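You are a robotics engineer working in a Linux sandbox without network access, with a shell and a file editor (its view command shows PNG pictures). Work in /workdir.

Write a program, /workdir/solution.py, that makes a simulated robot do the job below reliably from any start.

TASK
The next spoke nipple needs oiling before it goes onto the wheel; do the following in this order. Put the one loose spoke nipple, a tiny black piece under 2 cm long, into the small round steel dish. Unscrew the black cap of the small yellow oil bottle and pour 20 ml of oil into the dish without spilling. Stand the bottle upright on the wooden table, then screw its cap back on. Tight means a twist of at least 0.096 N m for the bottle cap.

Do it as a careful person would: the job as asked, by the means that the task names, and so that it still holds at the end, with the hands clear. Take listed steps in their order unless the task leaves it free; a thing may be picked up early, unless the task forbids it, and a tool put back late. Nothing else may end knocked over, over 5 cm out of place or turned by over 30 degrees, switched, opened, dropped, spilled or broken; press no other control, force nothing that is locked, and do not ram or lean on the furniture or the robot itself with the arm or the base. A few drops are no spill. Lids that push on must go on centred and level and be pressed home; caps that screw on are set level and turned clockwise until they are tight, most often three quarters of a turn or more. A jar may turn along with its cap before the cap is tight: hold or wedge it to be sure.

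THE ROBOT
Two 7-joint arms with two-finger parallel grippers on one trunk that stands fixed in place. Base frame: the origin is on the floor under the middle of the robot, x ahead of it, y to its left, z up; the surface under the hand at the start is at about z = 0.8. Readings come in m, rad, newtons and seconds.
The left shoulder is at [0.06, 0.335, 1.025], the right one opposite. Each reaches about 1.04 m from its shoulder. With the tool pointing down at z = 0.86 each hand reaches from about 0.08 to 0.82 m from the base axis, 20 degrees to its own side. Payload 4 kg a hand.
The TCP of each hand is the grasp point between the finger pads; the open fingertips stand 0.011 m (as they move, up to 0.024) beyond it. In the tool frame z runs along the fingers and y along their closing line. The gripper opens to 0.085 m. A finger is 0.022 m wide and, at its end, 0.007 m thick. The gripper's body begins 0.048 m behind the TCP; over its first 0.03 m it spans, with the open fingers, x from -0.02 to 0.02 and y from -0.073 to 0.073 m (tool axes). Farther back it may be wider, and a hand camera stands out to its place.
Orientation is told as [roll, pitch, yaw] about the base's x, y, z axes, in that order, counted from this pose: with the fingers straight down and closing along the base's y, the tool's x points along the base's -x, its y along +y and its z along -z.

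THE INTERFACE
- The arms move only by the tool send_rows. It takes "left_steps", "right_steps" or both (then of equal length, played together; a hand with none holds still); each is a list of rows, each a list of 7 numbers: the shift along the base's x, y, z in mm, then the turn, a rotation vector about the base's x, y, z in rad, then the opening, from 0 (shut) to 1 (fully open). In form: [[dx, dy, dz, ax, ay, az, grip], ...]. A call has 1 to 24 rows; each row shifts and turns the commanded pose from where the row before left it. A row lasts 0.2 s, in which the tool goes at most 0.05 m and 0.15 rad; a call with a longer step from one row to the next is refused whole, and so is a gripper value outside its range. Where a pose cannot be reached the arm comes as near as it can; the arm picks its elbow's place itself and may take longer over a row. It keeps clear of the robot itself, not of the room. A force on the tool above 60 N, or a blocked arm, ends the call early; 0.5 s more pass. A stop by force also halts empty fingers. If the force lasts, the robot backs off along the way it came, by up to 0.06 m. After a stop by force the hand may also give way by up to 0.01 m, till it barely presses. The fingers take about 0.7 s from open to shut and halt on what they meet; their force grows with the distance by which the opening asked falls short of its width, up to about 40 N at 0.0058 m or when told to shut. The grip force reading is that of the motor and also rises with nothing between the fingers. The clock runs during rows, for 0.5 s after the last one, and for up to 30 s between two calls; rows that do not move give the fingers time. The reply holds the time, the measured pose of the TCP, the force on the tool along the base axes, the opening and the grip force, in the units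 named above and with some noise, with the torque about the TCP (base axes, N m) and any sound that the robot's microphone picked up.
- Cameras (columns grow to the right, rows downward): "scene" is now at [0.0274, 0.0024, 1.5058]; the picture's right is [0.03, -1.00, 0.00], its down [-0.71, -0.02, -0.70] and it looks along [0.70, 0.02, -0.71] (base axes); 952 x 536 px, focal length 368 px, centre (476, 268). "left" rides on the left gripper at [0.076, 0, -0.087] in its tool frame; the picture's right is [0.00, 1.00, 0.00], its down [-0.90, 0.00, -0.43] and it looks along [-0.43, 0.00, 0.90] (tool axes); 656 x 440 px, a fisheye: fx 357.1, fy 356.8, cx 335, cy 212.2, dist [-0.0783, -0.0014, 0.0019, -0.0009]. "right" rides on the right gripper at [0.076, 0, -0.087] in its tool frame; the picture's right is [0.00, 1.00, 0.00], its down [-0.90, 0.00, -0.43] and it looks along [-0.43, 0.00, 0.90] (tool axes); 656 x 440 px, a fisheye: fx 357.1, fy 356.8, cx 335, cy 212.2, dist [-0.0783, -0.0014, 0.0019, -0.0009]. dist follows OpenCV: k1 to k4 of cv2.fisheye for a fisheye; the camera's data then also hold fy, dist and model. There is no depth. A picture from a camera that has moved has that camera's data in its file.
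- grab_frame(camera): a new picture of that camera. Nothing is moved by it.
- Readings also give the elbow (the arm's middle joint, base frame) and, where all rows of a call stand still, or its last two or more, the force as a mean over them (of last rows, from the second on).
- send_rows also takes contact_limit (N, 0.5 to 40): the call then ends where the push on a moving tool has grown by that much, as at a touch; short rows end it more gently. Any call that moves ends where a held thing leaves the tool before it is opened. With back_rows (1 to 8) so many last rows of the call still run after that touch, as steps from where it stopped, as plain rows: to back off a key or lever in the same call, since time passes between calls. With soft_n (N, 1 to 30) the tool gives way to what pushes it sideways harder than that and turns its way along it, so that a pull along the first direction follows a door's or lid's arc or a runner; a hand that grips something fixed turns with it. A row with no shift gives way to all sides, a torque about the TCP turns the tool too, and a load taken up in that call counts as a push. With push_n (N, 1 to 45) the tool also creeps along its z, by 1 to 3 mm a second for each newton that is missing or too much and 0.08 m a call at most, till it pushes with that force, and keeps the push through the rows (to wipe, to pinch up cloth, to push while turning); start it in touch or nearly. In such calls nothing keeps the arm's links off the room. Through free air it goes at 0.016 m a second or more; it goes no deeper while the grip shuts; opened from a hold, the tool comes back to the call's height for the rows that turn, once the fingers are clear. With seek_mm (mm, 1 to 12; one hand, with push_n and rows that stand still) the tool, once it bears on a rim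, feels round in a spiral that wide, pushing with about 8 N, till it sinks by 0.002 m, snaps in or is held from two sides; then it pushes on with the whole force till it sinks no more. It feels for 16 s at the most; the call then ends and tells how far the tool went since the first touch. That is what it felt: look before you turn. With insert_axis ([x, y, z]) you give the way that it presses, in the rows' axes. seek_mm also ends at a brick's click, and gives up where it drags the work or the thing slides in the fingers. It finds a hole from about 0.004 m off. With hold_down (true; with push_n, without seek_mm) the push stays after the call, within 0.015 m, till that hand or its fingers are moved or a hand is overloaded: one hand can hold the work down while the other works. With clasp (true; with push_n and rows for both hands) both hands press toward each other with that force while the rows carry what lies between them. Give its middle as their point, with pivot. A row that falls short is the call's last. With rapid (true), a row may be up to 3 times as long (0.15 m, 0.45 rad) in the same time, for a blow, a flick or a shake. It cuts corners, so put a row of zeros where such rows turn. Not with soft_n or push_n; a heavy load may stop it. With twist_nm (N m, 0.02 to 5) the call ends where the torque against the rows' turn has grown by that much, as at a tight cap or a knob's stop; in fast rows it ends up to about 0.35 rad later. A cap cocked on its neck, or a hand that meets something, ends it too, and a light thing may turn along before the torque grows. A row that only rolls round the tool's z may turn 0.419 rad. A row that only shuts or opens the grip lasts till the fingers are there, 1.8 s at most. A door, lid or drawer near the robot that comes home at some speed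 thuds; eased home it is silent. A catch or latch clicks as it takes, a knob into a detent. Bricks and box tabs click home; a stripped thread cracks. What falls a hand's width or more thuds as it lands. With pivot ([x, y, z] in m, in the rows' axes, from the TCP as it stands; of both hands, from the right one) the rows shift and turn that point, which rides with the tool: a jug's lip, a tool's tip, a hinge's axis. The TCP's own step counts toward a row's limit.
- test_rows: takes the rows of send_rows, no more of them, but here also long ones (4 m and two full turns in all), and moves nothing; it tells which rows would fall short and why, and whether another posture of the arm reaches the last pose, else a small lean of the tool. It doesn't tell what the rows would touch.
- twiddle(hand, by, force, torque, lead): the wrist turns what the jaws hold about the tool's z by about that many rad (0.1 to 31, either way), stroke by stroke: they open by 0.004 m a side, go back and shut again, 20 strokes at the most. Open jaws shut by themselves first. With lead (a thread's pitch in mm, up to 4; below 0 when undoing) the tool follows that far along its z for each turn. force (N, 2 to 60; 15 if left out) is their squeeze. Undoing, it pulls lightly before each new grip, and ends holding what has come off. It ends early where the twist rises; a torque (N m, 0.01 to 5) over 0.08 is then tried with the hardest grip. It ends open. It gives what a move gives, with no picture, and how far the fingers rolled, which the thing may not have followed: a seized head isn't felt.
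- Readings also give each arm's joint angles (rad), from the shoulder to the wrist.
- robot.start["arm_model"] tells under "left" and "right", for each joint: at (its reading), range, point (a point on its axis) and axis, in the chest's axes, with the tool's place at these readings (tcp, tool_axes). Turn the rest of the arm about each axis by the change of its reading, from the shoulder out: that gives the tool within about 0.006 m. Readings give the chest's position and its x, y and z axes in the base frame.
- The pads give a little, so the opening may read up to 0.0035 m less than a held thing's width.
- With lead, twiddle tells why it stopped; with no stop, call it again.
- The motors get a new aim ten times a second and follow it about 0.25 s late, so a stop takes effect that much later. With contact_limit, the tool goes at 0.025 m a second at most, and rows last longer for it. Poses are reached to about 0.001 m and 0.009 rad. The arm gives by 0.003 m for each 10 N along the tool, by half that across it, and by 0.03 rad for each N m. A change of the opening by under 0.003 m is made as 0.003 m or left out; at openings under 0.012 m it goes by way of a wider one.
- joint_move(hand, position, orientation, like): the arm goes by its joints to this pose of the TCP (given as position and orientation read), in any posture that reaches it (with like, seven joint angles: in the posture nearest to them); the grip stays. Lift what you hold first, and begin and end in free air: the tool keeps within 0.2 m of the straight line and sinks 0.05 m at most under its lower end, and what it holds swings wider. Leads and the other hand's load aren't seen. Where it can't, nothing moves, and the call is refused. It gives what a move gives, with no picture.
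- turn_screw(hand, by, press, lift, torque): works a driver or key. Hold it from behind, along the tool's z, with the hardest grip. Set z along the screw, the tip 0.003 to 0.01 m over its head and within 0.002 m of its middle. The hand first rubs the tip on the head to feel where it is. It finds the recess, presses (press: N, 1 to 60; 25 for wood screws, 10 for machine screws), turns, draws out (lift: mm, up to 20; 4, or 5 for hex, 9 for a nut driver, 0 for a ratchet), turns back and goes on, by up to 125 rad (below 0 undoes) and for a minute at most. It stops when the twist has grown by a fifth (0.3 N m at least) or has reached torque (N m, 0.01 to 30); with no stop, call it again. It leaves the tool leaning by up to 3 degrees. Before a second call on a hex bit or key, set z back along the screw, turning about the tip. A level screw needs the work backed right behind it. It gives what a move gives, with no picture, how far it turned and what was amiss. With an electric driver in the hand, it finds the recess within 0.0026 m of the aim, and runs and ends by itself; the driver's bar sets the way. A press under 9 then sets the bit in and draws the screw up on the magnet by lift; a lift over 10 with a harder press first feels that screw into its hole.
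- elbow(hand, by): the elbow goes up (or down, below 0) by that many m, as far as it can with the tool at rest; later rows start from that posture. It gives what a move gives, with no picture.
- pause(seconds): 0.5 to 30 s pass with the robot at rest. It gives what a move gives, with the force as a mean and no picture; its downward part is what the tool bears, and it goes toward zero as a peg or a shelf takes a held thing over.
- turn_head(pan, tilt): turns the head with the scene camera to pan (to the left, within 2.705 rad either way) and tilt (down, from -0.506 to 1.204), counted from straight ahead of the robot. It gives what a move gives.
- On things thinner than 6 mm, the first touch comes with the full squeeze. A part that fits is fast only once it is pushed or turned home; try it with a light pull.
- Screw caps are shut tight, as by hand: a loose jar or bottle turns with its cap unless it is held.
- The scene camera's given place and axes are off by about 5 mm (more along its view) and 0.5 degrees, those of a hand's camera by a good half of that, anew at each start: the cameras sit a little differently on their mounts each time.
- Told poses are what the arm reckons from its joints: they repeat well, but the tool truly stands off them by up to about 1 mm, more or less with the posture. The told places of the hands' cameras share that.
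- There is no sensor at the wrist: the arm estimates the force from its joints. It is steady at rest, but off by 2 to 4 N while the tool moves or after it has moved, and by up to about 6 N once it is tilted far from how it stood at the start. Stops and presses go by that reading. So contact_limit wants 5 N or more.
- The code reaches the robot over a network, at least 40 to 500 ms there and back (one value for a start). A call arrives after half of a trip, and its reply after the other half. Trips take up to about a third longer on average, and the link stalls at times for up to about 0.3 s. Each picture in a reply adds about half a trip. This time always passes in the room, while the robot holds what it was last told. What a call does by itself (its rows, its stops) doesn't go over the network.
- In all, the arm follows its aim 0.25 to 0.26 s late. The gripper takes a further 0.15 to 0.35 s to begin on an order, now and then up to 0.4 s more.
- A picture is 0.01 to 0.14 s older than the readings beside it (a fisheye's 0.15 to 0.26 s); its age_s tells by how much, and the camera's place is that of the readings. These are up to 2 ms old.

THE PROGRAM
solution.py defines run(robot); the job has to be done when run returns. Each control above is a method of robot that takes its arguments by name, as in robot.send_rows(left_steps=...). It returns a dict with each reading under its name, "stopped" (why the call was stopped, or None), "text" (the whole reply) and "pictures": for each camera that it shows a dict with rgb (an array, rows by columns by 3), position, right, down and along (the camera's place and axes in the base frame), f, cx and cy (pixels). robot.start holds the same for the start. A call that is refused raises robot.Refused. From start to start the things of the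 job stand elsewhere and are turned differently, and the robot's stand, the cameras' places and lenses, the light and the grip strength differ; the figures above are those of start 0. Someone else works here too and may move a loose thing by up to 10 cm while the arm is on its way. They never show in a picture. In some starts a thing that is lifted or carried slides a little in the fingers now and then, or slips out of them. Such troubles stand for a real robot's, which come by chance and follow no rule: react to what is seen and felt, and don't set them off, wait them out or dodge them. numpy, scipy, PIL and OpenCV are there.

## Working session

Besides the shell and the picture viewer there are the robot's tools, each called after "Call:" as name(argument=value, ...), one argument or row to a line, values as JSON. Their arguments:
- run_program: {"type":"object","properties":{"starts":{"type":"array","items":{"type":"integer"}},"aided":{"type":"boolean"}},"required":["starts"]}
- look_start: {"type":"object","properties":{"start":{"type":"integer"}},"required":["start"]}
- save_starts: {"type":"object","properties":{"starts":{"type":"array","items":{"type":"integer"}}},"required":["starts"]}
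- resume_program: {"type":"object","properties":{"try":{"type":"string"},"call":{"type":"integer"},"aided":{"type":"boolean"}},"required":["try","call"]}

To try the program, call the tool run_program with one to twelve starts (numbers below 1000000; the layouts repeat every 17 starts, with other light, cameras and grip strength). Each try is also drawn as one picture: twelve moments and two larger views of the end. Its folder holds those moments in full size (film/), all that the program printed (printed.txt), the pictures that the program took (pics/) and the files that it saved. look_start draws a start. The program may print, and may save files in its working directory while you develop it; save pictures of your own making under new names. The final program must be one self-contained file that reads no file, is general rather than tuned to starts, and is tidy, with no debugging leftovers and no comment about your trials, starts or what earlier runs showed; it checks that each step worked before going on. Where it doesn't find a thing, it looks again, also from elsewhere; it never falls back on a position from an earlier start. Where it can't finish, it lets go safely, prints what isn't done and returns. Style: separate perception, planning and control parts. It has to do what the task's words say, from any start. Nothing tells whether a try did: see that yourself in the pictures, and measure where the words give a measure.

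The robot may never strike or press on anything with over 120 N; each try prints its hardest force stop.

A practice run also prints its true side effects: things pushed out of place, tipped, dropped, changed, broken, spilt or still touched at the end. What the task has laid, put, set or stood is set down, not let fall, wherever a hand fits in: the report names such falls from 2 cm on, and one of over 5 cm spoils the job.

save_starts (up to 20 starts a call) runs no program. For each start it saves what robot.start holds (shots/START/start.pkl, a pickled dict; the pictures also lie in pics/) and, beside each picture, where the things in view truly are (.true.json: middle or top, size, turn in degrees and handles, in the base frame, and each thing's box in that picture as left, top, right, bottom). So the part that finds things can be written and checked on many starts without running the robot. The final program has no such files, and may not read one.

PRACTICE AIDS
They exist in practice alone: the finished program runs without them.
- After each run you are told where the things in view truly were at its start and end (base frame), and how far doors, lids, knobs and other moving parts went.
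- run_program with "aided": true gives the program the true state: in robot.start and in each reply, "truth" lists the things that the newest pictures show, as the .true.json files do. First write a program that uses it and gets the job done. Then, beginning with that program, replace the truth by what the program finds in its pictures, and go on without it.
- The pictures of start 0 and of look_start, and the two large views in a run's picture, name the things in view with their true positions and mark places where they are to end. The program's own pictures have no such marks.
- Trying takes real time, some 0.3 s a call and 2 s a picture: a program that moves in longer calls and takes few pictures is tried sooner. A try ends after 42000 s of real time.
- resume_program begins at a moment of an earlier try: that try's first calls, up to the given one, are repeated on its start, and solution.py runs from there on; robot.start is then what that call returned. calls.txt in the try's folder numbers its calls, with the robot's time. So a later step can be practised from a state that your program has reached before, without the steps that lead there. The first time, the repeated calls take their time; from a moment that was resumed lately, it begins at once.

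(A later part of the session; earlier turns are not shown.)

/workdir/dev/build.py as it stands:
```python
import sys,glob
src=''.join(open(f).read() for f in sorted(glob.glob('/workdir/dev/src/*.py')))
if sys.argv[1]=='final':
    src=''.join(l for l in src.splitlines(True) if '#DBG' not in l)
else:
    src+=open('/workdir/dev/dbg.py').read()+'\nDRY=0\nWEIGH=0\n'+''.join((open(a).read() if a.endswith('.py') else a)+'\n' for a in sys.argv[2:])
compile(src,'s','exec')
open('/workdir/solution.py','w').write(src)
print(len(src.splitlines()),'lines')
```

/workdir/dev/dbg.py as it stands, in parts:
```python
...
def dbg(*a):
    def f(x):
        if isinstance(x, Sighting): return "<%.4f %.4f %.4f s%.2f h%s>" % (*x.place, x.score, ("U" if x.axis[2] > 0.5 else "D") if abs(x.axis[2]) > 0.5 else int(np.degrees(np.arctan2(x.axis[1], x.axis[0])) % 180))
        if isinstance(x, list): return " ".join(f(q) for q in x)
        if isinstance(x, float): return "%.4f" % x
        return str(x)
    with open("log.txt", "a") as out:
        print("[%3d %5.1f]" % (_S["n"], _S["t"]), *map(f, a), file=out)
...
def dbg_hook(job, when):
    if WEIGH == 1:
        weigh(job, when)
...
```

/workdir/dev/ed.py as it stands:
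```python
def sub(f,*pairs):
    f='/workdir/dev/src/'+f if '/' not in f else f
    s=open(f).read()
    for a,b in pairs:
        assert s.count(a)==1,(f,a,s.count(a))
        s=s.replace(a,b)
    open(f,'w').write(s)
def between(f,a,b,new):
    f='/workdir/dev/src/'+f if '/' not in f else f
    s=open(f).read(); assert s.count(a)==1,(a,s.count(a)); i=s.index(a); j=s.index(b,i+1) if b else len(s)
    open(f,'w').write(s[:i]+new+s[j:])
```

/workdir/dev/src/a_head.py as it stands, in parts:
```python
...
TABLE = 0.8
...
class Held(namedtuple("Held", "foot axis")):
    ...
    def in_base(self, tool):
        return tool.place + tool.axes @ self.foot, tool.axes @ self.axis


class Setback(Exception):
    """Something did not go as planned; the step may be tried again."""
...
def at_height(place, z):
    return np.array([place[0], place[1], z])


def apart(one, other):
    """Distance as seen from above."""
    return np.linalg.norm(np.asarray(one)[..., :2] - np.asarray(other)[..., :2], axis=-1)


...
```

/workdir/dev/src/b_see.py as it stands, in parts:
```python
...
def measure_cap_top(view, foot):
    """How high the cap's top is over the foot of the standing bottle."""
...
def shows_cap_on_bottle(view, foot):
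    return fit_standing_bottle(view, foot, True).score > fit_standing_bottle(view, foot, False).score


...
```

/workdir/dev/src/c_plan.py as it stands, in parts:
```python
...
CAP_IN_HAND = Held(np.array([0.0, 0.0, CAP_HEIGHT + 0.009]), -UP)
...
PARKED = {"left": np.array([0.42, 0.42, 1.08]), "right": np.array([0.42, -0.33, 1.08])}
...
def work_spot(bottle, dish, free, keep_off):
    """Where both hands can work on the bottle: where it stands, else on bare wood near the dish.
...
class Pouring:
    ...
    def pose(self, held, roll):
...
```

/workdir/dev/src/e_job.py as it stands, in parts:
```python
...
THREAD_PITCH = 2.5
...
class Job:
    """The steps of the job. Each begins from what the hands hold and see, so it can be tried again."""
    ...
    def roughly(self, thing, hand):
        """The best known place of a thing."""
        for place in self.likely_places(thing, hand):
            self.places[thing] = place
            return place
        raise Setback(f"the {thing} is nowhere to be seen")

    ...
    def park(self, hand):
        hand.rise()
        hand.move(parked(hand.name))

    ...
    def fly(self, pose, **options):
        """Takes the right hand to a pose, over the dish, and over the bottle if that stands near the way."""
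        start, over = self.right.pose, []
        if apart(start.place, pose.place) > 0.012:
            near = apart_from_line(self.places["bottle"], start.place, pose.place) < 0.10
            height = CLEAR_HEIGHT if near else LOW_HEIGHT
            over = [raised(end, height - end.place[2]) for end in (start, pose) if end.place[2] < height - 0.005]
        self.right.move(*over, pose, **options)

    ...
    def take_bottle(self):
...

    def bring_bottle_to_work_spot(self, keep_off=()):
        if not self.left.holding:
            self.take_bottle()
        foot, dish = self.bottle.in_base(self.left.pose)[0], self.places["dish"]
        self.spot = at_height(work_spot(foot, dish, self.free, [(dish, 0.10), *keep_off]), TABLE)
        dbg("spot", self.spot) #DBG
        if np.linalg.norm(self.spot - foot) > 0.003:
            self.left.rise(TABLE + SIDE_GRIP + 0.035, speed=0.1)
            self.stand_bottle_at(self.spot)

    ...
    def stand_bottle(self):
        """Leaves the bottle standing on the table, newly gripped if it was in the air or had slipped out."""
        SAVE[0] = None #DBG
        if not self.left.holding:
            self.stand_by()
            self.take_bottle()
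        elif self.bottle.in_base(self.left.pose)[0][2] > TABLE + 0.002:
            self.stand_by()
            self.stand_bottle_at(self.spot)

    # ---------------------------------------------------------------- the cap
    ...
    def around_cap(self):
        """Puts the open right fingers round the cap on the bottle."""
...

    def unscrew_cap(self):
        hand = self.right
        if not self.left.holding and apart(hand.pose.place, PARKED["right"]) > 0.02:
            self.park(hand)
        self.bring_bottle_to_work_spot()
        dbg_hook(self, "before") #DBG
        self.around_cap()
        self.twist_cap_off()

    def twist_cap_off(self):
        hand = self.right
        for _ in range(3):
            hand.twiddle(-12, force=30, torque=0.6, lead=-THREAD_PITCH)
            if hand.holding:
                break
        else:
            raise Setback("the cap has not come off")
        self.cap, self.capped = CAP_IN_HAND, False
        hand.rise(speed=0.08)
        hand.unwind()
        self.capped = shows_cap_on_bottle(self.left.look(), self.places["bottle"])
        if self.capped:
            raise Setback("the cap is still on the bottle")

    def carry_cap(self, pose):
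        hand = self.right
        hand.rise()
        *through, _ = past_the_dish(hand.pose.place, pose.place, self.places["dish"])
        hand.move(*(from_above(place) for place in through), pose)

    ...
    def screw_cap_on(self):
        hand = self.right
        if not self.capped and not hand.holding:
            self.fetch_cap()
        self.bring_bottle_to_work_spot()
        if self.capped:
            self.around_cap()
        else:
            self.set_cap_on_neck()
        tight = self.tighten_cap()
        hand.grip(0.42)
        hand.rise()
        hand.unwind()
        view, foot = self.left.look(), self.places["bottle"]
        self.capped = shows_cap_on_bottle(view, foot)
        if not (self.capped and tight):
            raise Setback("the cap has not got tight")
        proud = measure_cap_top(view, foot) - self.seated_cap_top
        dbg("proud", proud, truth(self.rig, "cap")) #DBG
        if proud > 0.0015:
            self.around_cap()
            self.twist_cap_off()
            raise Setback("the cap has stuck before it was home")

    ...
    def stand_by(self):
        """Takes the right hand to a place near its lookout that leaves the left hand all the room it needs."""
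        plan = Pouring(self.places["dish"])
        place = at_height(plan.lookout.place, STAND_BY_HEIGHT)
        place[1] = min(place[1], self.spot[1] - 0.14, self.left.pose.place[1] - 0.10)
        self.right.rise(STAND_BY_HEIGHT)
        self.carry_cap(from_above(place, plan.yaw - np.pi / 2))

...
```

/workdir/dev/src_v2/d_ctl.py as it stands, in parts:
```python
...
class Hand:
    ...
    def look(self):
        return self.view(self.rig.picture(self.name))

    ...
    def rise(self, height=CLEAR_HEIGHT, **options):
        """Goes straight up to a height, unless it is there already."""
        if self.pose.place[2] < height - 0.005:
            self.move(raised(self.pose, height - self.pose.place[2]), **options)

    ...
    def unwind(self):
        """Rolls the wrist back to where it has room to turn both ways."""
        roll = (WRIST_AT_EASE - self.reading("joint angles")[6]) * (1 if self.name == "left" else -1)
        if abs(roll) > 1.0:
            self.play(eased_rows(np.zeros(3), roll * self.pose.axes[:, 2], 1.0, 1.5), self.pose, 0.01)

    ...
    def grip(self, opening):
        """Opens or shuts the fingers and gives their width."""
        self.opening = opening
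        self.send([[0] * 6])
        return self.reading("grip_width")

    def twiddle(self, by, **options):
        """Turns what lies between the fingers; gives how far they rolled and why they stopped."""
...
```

```bash
cd /workdir/dev; cat > t_.py <<'E'
from ed import *
sub('e_job.py',
('''start.place, pose.place) < 0.10
            height''','''start.place, pose.place) < 0.20
            height'''),
('''    def bring_bottle_to_work_spot(self, keep_off=()):
        if not self.left.holding:
            self.take_bottle()
        foot, dish = self.bottle.in_base(self.left.pose)[0], self.places["dish"]
        self.spot = at_height(work_spot(foot, dish, self.free, [(dish, 0.10), *keep_off]), TABLE)
        dbg("spot", self.spot) #DBG
''','''    def choose_spot(self, near, keep_off=()):
        dish = self.places["dish"]
        self.spot = at_height(work_spot(near, dish, self.free, [(dish, 0.10), *keep_off]), TABLE)
        dbg("spot", self.spot) #DBG

    def bring_bottle_to_work_spot(self, keep_off=()):
        if not self.left.holding:
            self.take_bottle()
        foot = self.bottle.in_base(self.left.pose)[0]
        self.choose_spot(foot, keep_off)
'''),
('''> TABLE + 0.002:
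            self.stand_by()
''','''> TABLE + 0.002:
            self.choose_spot(self.spot)
            self.stand_by()
'''))
between('e_job.py','    def unscrew_cap','    def carry_cap','''    def unscrew_cap(self):
        hand = self.right
        if not self.left.holding and apart(hand.pose.place, PARKED["right"]) > 0.02:
            self.park(hand)
        self.bring_bottle_to_work_spot()
        dbg_hook(self, "before") #DBG
        if self.capped:
            self.twist_cap_off()
        self.look_at_cap()
        if self.capped:
            raise Setback("the cap is still on the bottle")

    def twist_cap_off(self):
        self.around_cap()
        for _ in range(3):
            self.right.twiddle(-12, force=30, torque=0.6, lead=-THREAD_PITCH)
            if self.right.holding:
                self.cap, self.capped = CAP_IN_HAND, False
                return
        raise Setback("the cap has not come off")

    def look_at_cap(self):
        """Takes the right hand off the bottle and notes whether the cap is on it."""
        self.right.rise(speed=0.08)
        self.right.unwind()
        self.capped = shows_cap_on_bottle(self.left.look(), self.places["bottle"])

''')
sub('e_job.py',('''        hand.grip(0.42)
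        hand.rise()
        hand.unwind()
        view, foot = self.left.look(), self.places["bottle"]
        self.capped = shows_cap_on_bottle(view, foot)
''','''        hand.grip(0.42)
        self.look_at_cap()
'''),("measure_cap_top(view, foot) - self.seated_cap_top",'measure_cap_top(self.left.newest_view, self.places["bottle"]) - self.seated_cap_top'),
('''            self.around_cap()
            self.twist_cap_off()
            raise Setback("the cap has stuck''','''            self.twist_cap_off()
            raise Setback("the cap has stuck'''))
E
python3 t_.py; cat > x3.py <<'E'
_run = run
_Job_init = Job.__init__
def _init(self, robot):
    _Job_init(self, robot)
    rng = np.random.default_rng(int(robot.start["left_position"][0] * 1e5))
    for thing, hand in (("nipple", self.right), ("dish", self.right), ("bottle", self.left)):
        a = rng.uniform(0, 6.28)
        self.places[thing] = self.roughly(thing, hand) + 0.1 * np.array([np.cos(a), np.sin(a), 0])
        dbg("shifted", thing, self.places[thing])
Job.__init__ = _init
_ts = Job.twist_cap_off
def _t(self):
    _ts(self)
    if not hasattr(self, "once"):
        self.once = 1
        a = self.right.pose.place[0] * 1e4
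        self.places["dish"] = self.places["dish"] + 0.09 * np.array([np.cos(a), np.sin(a), 0]); dbg("shifted dish", self.places["dish"])
Job.twist_cap_off = _t
E
python3 build.py dev DRY=1 x3.py
```

```text
1620 lines
```

Call:
run_program(
  starts=[70,72,74,77,78,85],
  aided=true,
)

```text
start 70: the program ran to its end; ended at 202 s after 102 calls; force stops 0; side effects: none; picture: runs/025_start70/film.png
truly, at the start (base frame, m): spoke nipple middle [0.557, -0.171, 0.803], turned -91.0 degrees; nipple dish middle [0.424, -0.035, 0.811], turned -44.0 degrees; oil bottle middle [0.534, 0.206, 0.846], turned -78.0 degrees; lacing table top [0.69, 0.02, 0.8], turned -90.0 degrees; bottle cap middle [0.534, 0.206, 0.888], turned -78.0 degrees; spoke middle [0.598, 0.094, 0.802], turned 176.0 degrees; spoke middle [0.612, 0.084, 0.802], turned 4.0 degrees; spoke middle [0.626, 0.085, 0.802], turned 177.0 degrees; spoke middle [0.654, 0.097, 0.802], turned 5.0 degrees; spoke middle [0.639, 0.068, 0.802], turned 4.0 degrees; spoke middle [0.667, 0.079, 0.802], turned 4.0 degrees; spoke middle [0.681, 0.086, 0.802], turned 177.0 degrees; spoke middle [0.695, 0.078, 0.802], turned 177.0 degrees; spoke middle [0.71, 0.072, 0.802], turned 178.0 degrees; spoke middle [0.724, 0.074, 0.802], turned 178.0 degrees; spoke middle [0.736, 0.082, 0.802], turned 178.0 degrees
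truly, at the end (base frame, m): spoke nipple middle [0.42, -0.035, 0.81], turned -83.0 degrees; nipple dish middle [0.424, -0.035, 0.811], turned -44.0 degrees; oil bottle middle [0.481, 0.111, 0.846], turned -74.0 degrees; lacing table top [0.69, 0.02, 0.8], turned -90.0 degrees; bottle cap middle [0.481, 0.111, 0.889], turned 13.0 degrees; spoke middle [0.598, 0.094, 0.802], turned 176.0 degrees; spoke middle [0.612, 0.084, 0.802], turned 4.0 degrees; spoke middle [0.626, 0.085, 0.802], turned 177.0 degrees; spoke middle [0.654, 0.097, 0.802], turned 5.0 degrees; spoke middle [0.639, 0.068, 0.802], turned 4.0 degrees; spoke middle [0.667, 0.079, 0.802], turned 4.0 degrees; spoke middle [0.681, 0.086, 0.802], turned 177.0 degrees; spoke middle [0.695, 0.078, 0.802], turned 177.0 degrees; spoke middle [0.71, 0.072, 0.802], turned 178.0 degrees; spoke middle [0.724, 0.074, 0.802], turned 178.0 degrees; spoke middle [0.736, 0.082, 0.802], turned 178.0 degrees
truly, parts that move: kitchen scale tare button slides from 0 (shut) to 2 (open) mm: -0 at the start, -0 to -0 on the way, -0 at the end
Done, with about 0 ml of oil in the dish.

start 72: the program ran to its end; ended at 192 s after 99 calls; force stops 0; side effects: none; picture: runs/025_start72/film.png
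truly, at the start (base frame, m): nipple dish middle [0.514, 0.13, 0.811], turned 29.0 degrees; oil bottle middle [0.373, 0.054, 0.846], turned 134.0 degrees; lacing table top [0.69, 0.02, 0.8], turned -90.0 degrees; bottle cap middle [0.373, 0.054, 0.888], turned 134.0 degrees; spoke middle [0.598, 0.094, 0.802], turned 176.0 degrees; spoke middle [0.612, 0.084, 0.802], turned 4.0 degrees; spoke middle [0.626, 0.085, 0.802], turned 177.0 degrees; spoke middle [0.639, 0.068, 0.802], turned 4.0 degrees; spoke middle [0.654, 0.097, 0.802], turned 5.0 degrees; spoke middle [0.667, 0.079, 0.802], turned 4.0 degrees; spoke middle [0.681, 0.086, 0.802], turned 177.0 degrees; spoke middle [0.695, 0.078, 0.802], turned 177.0 degrees
truly, at the end (base frame, m): spoke nipple middle [0.512, 0.13, 0.81], turned -83.0 degrees; nipple dish middle [0.514, 0.13, 0.811], turned 29.0 degrees; oil bottle middle [0.376, 0.052, 0.846], turned 132.0 degrees; lacing table top [0.69, 0.02, 0.8], turned -90.0 degrees; bottle cap middle [0.376, 0.052, 0.889], turned -139.0 degrees; spoke middle [0.598, 0.094, 0.802], turned 176.0 degrees; spoke middle [0.612, 0.084, 0.802], turned 4.0 degrees; spoke middle [0.626, 0.085, 0.802], turned 177.0 degrees; spoke middle [0.639, 0.068, 0.802], turned 4.0 degrees; spoke middle [0.654, 0.097, 0.802], turned 5.0 degrees; spoke middle [0.667, 0.079, 0.802], turned 4.0 degrees; spoke middle [0.681, 0.086, 0.802], turned 177.0 degrees; spoke middle [0.695, 0.078, 0.802], turned 177.0 degrees; spoke middle [0.71, 0.072, 0.802], turned 178.0 degrees; spoke middle [0.724, 0.074, 0.802], turned 178.0 degrees; spoke middle [0.736, 0.082, 0.802], turned 178.0 degrees
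truly, parts that move: kitchen scale tare button slides from 0 (shut) to 2 (open) mm: -0 at the start, -0 to -0 on the way, -0 at the end
Done, with about 0 ml of oil in the dish.

start 74: the program ran to its end; ended at 232 s after 124 calls; force stops 0; side effects: none; picture: runs/025_start74/film.png
truly, at the start (base frame, m): nipple dish middle [0.4, 0.081, 0.811], turned -90.0 degrees; oil bottle middle [0.507, 0.158, 0.846], turned -105.0 degrees; lacing table top [0.64, 0.07, 0.8], turned -90.0 degrees; bottle cap middle [0.507, 0.158, 0.888], turned -105.0 degrees; spoke middle [0.548, 0.144, 0.802], turned 176.0 degrees; spoke middle [0.562, 0.134, 0.802], turned 4.0 degrees; spoke middle [0.576, 0.135, 0.802], turned 177.0 degrees; spoke middle [0.589, 0.118, 0.802], turned 4.0 degrees; spoke middle [0.604, 0.147, 0.802], turned 5.0 degrees; spoke middle [0.617, 0.129, 0.802], turned 4.0 degrees; spoke middle [0.631, 0.136, 0.802], turned 177.0 degrees; spoke middle [0.645, 0.128, 0.802], turned 177.0 degrees; spoke middle [0.66, 0.122, 0.802], turned 178.0 degrees; spoke middle [0.674, 0.124, 0.802], turned 178.0 degrees; spoke middle [0.686, 0.133, 0.802], turned 178.0 degrees; spoke middle [0.701, 0.139, 0.802], turned 5.0 degrees
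truly, at the end (base frame, m): spoke nipple middle [0.398, 0.081, 0.81], turned -81.0 degrees; nipple dish middle [0.4, 0.081, 0.811], turned -90.0 degrees; oil bottle middle [0.51, 0.001, 0.846], turned -103.0 degrees; lacing table top [0.64, 0.07, 0.8], turned -90.0 degrees; bottle cap middle [0.51, 0.001, 0.889], turned -19.0 degrees; spoke middle [0.562, 0.134, 0.802], turned 4.0 degrees; spoke middle [0.548, 0.144, 0.802], turned 176.0 degrees; spoke middle [0.589, 0.118, 0.802], turned 4.0 degrees; spoke middle [0.576, 0.135, 0.802], turned 177.0 degrees; spoke middle [0.604, 0.147, 0.802], turned 5.0 degrees; spoke middle [0.617, 0.129, 0.802], turned 4.0 degrees; spoke middle [0.631, 0.136, 0.802], turned 177.0 degrees; spoke middle [0.645, 0.128, 0.802], turned 177.0 degrees; spoke middle [0.66, 0.122, 0.802], turned 178.0 degrees; spoke middle [0.674, 0.124, 0.802], turned 178.0 degrees; spoke middle [0.686, 0.133, 0.802], turned 178.0 degrees
truly, parts that move: kitchen scale tare button slides from 0 (shut) to 2 (open) mm: -0 at the start, -0 to -0 on the way, -0 at the end
Setback: the left hand was stopped in row 4 (left hand): the held thing left the tool; the commanded pose is now the measured one.
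Done, with about 0 ml of oil in the dish.

start 77: the program ran to its end; ended at 283 s after 125 calls; force stops 0; side effects: none; picture: runs/025_start77/film.png
truly, at the start (base frame, m): nipple dish middle [0.454, 0.058, 0.811], turned -156.0 degrees; oil bottle middle [0.551, 0.107, 0.846], turned 154.0 degrees; lacing table top [0.69, 0.02, 0.8], turned -90.0 degrees; bottle cap middle [0.551, 0.107, 0.888], turned 154.0 degrees; spoke middle [0.612, 0.084, 0.802], turned 4.0 degrees; spoke middle [0.598, 0.094, 0.802], turned 176.0 degrees; spoke middle [0.639, 0.068, 0.802], turned 4.0 degrees; spoke middle [0.626, 0.085, 0.802], turned 177.0 degrees; spoke middle [0.667, 0.079, 0.802], turned 4.0 degrees; spoke middle [0.654, 0.097, 0.802], turned 5.0 degrees; spoke middle [0.681, 0.086, 0.802], turned 177.0 degrees; spoke middle [0.695, 0.078, 0.802], turned 177.0 degrees; spoke middle [0.71, 0.072, 0.802], turned 178.0 degrees
truly, at the end (base frame, m): spoke nipple middle [0.453, 0.057, 0.81], turned -80.0 degrees; nipple dish middle [0.454, 0.058, 0.811], turned -156.0 degrees; oil bottle middle [0.561, -0.02, 0.846], turned 137.0 degrees; lacing table top [0.69, 0.02, 0.8], turned -90.0 degrees; bottle cap middle [0.561, -0.02, 0.889], turned -125.0 degrees; spoke middle [0.598, 0.094, 0.802], turned 176.0 degrees; spoke middle [0.612, 0.084, 0.802], turned 4.0 degrees; spoke middle [0.626, 0.085, 0.802], turned 177.0 degrees; spoke middle [0.639, 0.068, 0.802], turned 4.0 degrees; spoke middle [0.654, 0.097, 0.802], turned 5.0 degrees; spoke middle [0.667, 0.079, 0.802], turned 4.0 degrees; spoke middle [0.681, 0.086, 0.802], turned 177.0 degrees; spoke middle [0.695, 0.078, 0.802], turned 177.0 degrees; spoke middle [0.71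, 0.072, 0.802], turned 178.0 degrees; spoke middle [0.724, 0.074, 0.802], turned 178.0 degrees; spoke middle [0.736, 0.082, 0.802], turned 178.0 degrees
truly, parts that move: kitchen scale tare button slides from 0 (shut) to 2 (open) mm: -0 at the start, -0 to -0 on the way, -0 at the end
Setback: the left hand was stopped in row 4 (left hand): the held thing left the tool; the commanded pose is now the measured one.
Done, with about 0 ml of oil in the dish.

start 78: the program ran to its end; ended at 191 s after 96 calls; force stops 0; side effects: none; picture: runs/025_start78/film.png
truly, at the start (base frame, m): spoke nipple middle [0.557, -0.171, 0.803], turned -91.0 degrees; nipple dish middle [0.432, -0.149, 0.811], turned -168.0 degrees; oil bottle middle [0.396, 0.119, 0.846], turned -48.0 degrees; lacing table top [0.69, 0.02, 0.8], turned -90.0 degrees; bottle cap middle [0.396, 0.119, 0.888], turned -48.0 degrees; spoke middle [0.598, 0.094, 0.802], turned 176.0 degrees; spoke middle [0.612, 0.084, 0.802], turned 4.0 degrees; spoke middle [0.626, 0.085, 0.802], turned 177.0 degrees; spoke middle [0.654, 0.097, 0.802], turned 5.0 degrees; spoke middle [0.639, 0.068, 0.802], turned 4.0 degrees; spoke middle [0.667, 0.079, 0.802], turned 4.0 degrees; spoke middle [0.681, 0.086, 0.802], turned 177.0 degrees; spoke middle [0.695, 0.078, 0.802], turned 177.0 degrees; spoke middle [0.71, 0.072, 0.802], turned 178.0 degrees; spoke middle [0.724, 0.074, 0.802], turned 178.0 degrees; spoke middle [0.736, 0.082, 0.802], turned 178.0 degrees
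truly, at the end (base frame, m): spoke nipple middle [0.429, -0.149, 0.81], turned -83.0 degrees; nipple dish middle [0.432, -0.149, 0.811], turned -168.0 degrees; oil bottle middle [0.396, 0.119, 0.846], turned -46.0 degrees; lacing table top [0.69, 0.02, 0.8], turned -90.0 degrees; bottle cap middle [0.396, 0.119, 0.889], turned 43.0 degrees; spoke middle [0.598, 0.094, 0.802], turned 176.0 degrees; spoke middle [0.612, 0.084, 0.802], turned 4.0 degrees; spoke middle [0.626, 0.085, 0.802], turned 177.0 degrees; spoke middle [0.639, 0.068, 0.802], turned 4.0 degrees; spoke middle [0.654, 0.097, 0.802], turned 5.0 degrees; spoke middle [0.667, 0.079, 0.802], turned 4.0 degrees; spoke middle [0.681, 0.086, 0.802], turned 177.0 degrees; spoke middle [0.695, 0.078, 0.802], turned 177.0 degrees; spoke middle [0.71, 0.072, 0.802], turned 178.0 degrees; spoke middle [0.724, 0.074, 0.802], turned 178.0 degrees; spoke middle [0.736, 0.082, 0.802], turned 178.0 degrees
truly, parts that move: kitchen scale tare button slides from 0 (shut) to 2 (open) mm: -0 at the start, -0 to -0 on the way, -0 at the end
Done, with about 0 ml of oil in the dish.

start 85: the program ran to its end; ended at 232 s after 101 calls; force stops 0; side effects: none; picture: runs/025_start85/film.png
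truly, at the start (base frame, m): nipple dish middle [0.655, -0.176, 0.811], turned 51.0 degrees; oil bottle middle [0.553, 0.348, 0.846], turned -78.0 degrees; lacing table top [0.69, 0.02, 0.8], turned -90.0 degrees; bottle cap middle [0.553, 0.348, 0.888], turned -78.0 degrees; spoke middle [0.598, 0.094, 0.802], turned 176.0 degrees; spoke middle [0.612, 0.084, 0.802], turned 4.0 degrees; spoke middle [0.639, 0.068, 0.802], turned 4.0 degrees; spoke middle [0.626, 0.085, 0.802], turned 177.0 degrees; spoke middle [0.667, 0.079, 0.802], turned 4.0 degrees; spoke middle [0.654, 0.097, 0.802], turned 5.0 degrees; spoke middle [0.681, 0.086, 0.802], turned 177.0 degrees; shop rag middle [0.675, 0.502, 0.801], its own corners [[0.571, 0.544, 0.801], [0.572, 0.544, 0.803], [0.771, 0.553, 0.802], [0.77, 0.555, 0.801]], 52% lying open; spoke middle [0.695, 0.078, 0.802], turned 177.0 degrees; spoke middle [0.71, 0.072, 0.802], turned 178.0 degrees; spoke middle [0.724, 0.074, 0.802], turned 178.0 degrees
truly, at the end (base frame, m): spoke nipple middle [0.655, -0.176, 0.81], turned -81.0 degrees; nipple dish middle [0.655, -0.176, 0.811], turned 51.0 degrees; oil bottle middle [0.49, 0.101, 0.846], turned -75.0 degrees; lacing table top [0.69, 0.02, 0.8], turned -90.0 degrees; bottle cap middle [0.49, 0.101, 0.889], turned 13.0 degrees; spoke middle [0.598, 0.094, 0.802], turned 176.0 degrees; spoke middle [0.612, 0.084, 0.802], turned 4.0 degrees; spoke middle [0.626, 0.085, 0.802], turned 177.0 degrees; spoke middle [0.654, 0.097, 0.802], turned 5.0 degrees; spoke middle [0.639, 0.068, 0.802], turned 4.0 degrees; spoke middle [0.667, 0.079, 0.802], turned 4.0 degrees; spoke middle [0.681, 0.086, 0.802], turned 177.0 degrees; spoke middle [0.695, 0.078, 0.802], turned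 177.0 degrees; spoke middle [0.71, 0.072, 0.802], turned 178.0 degrees; spoke middle [0.724, 0.074, 0.802], turned 178.0 degrees; spoke middle [0.736, 0.082, 0.802], turned 178.0 degrees
truly, parts that move: kitchen scale tare button slides from 0 (shut) to 2 (open) mm: -0 at the start, -0 to -0 on the way, -0 at the end
Done, with about 0 ml of oil in the dish.
```

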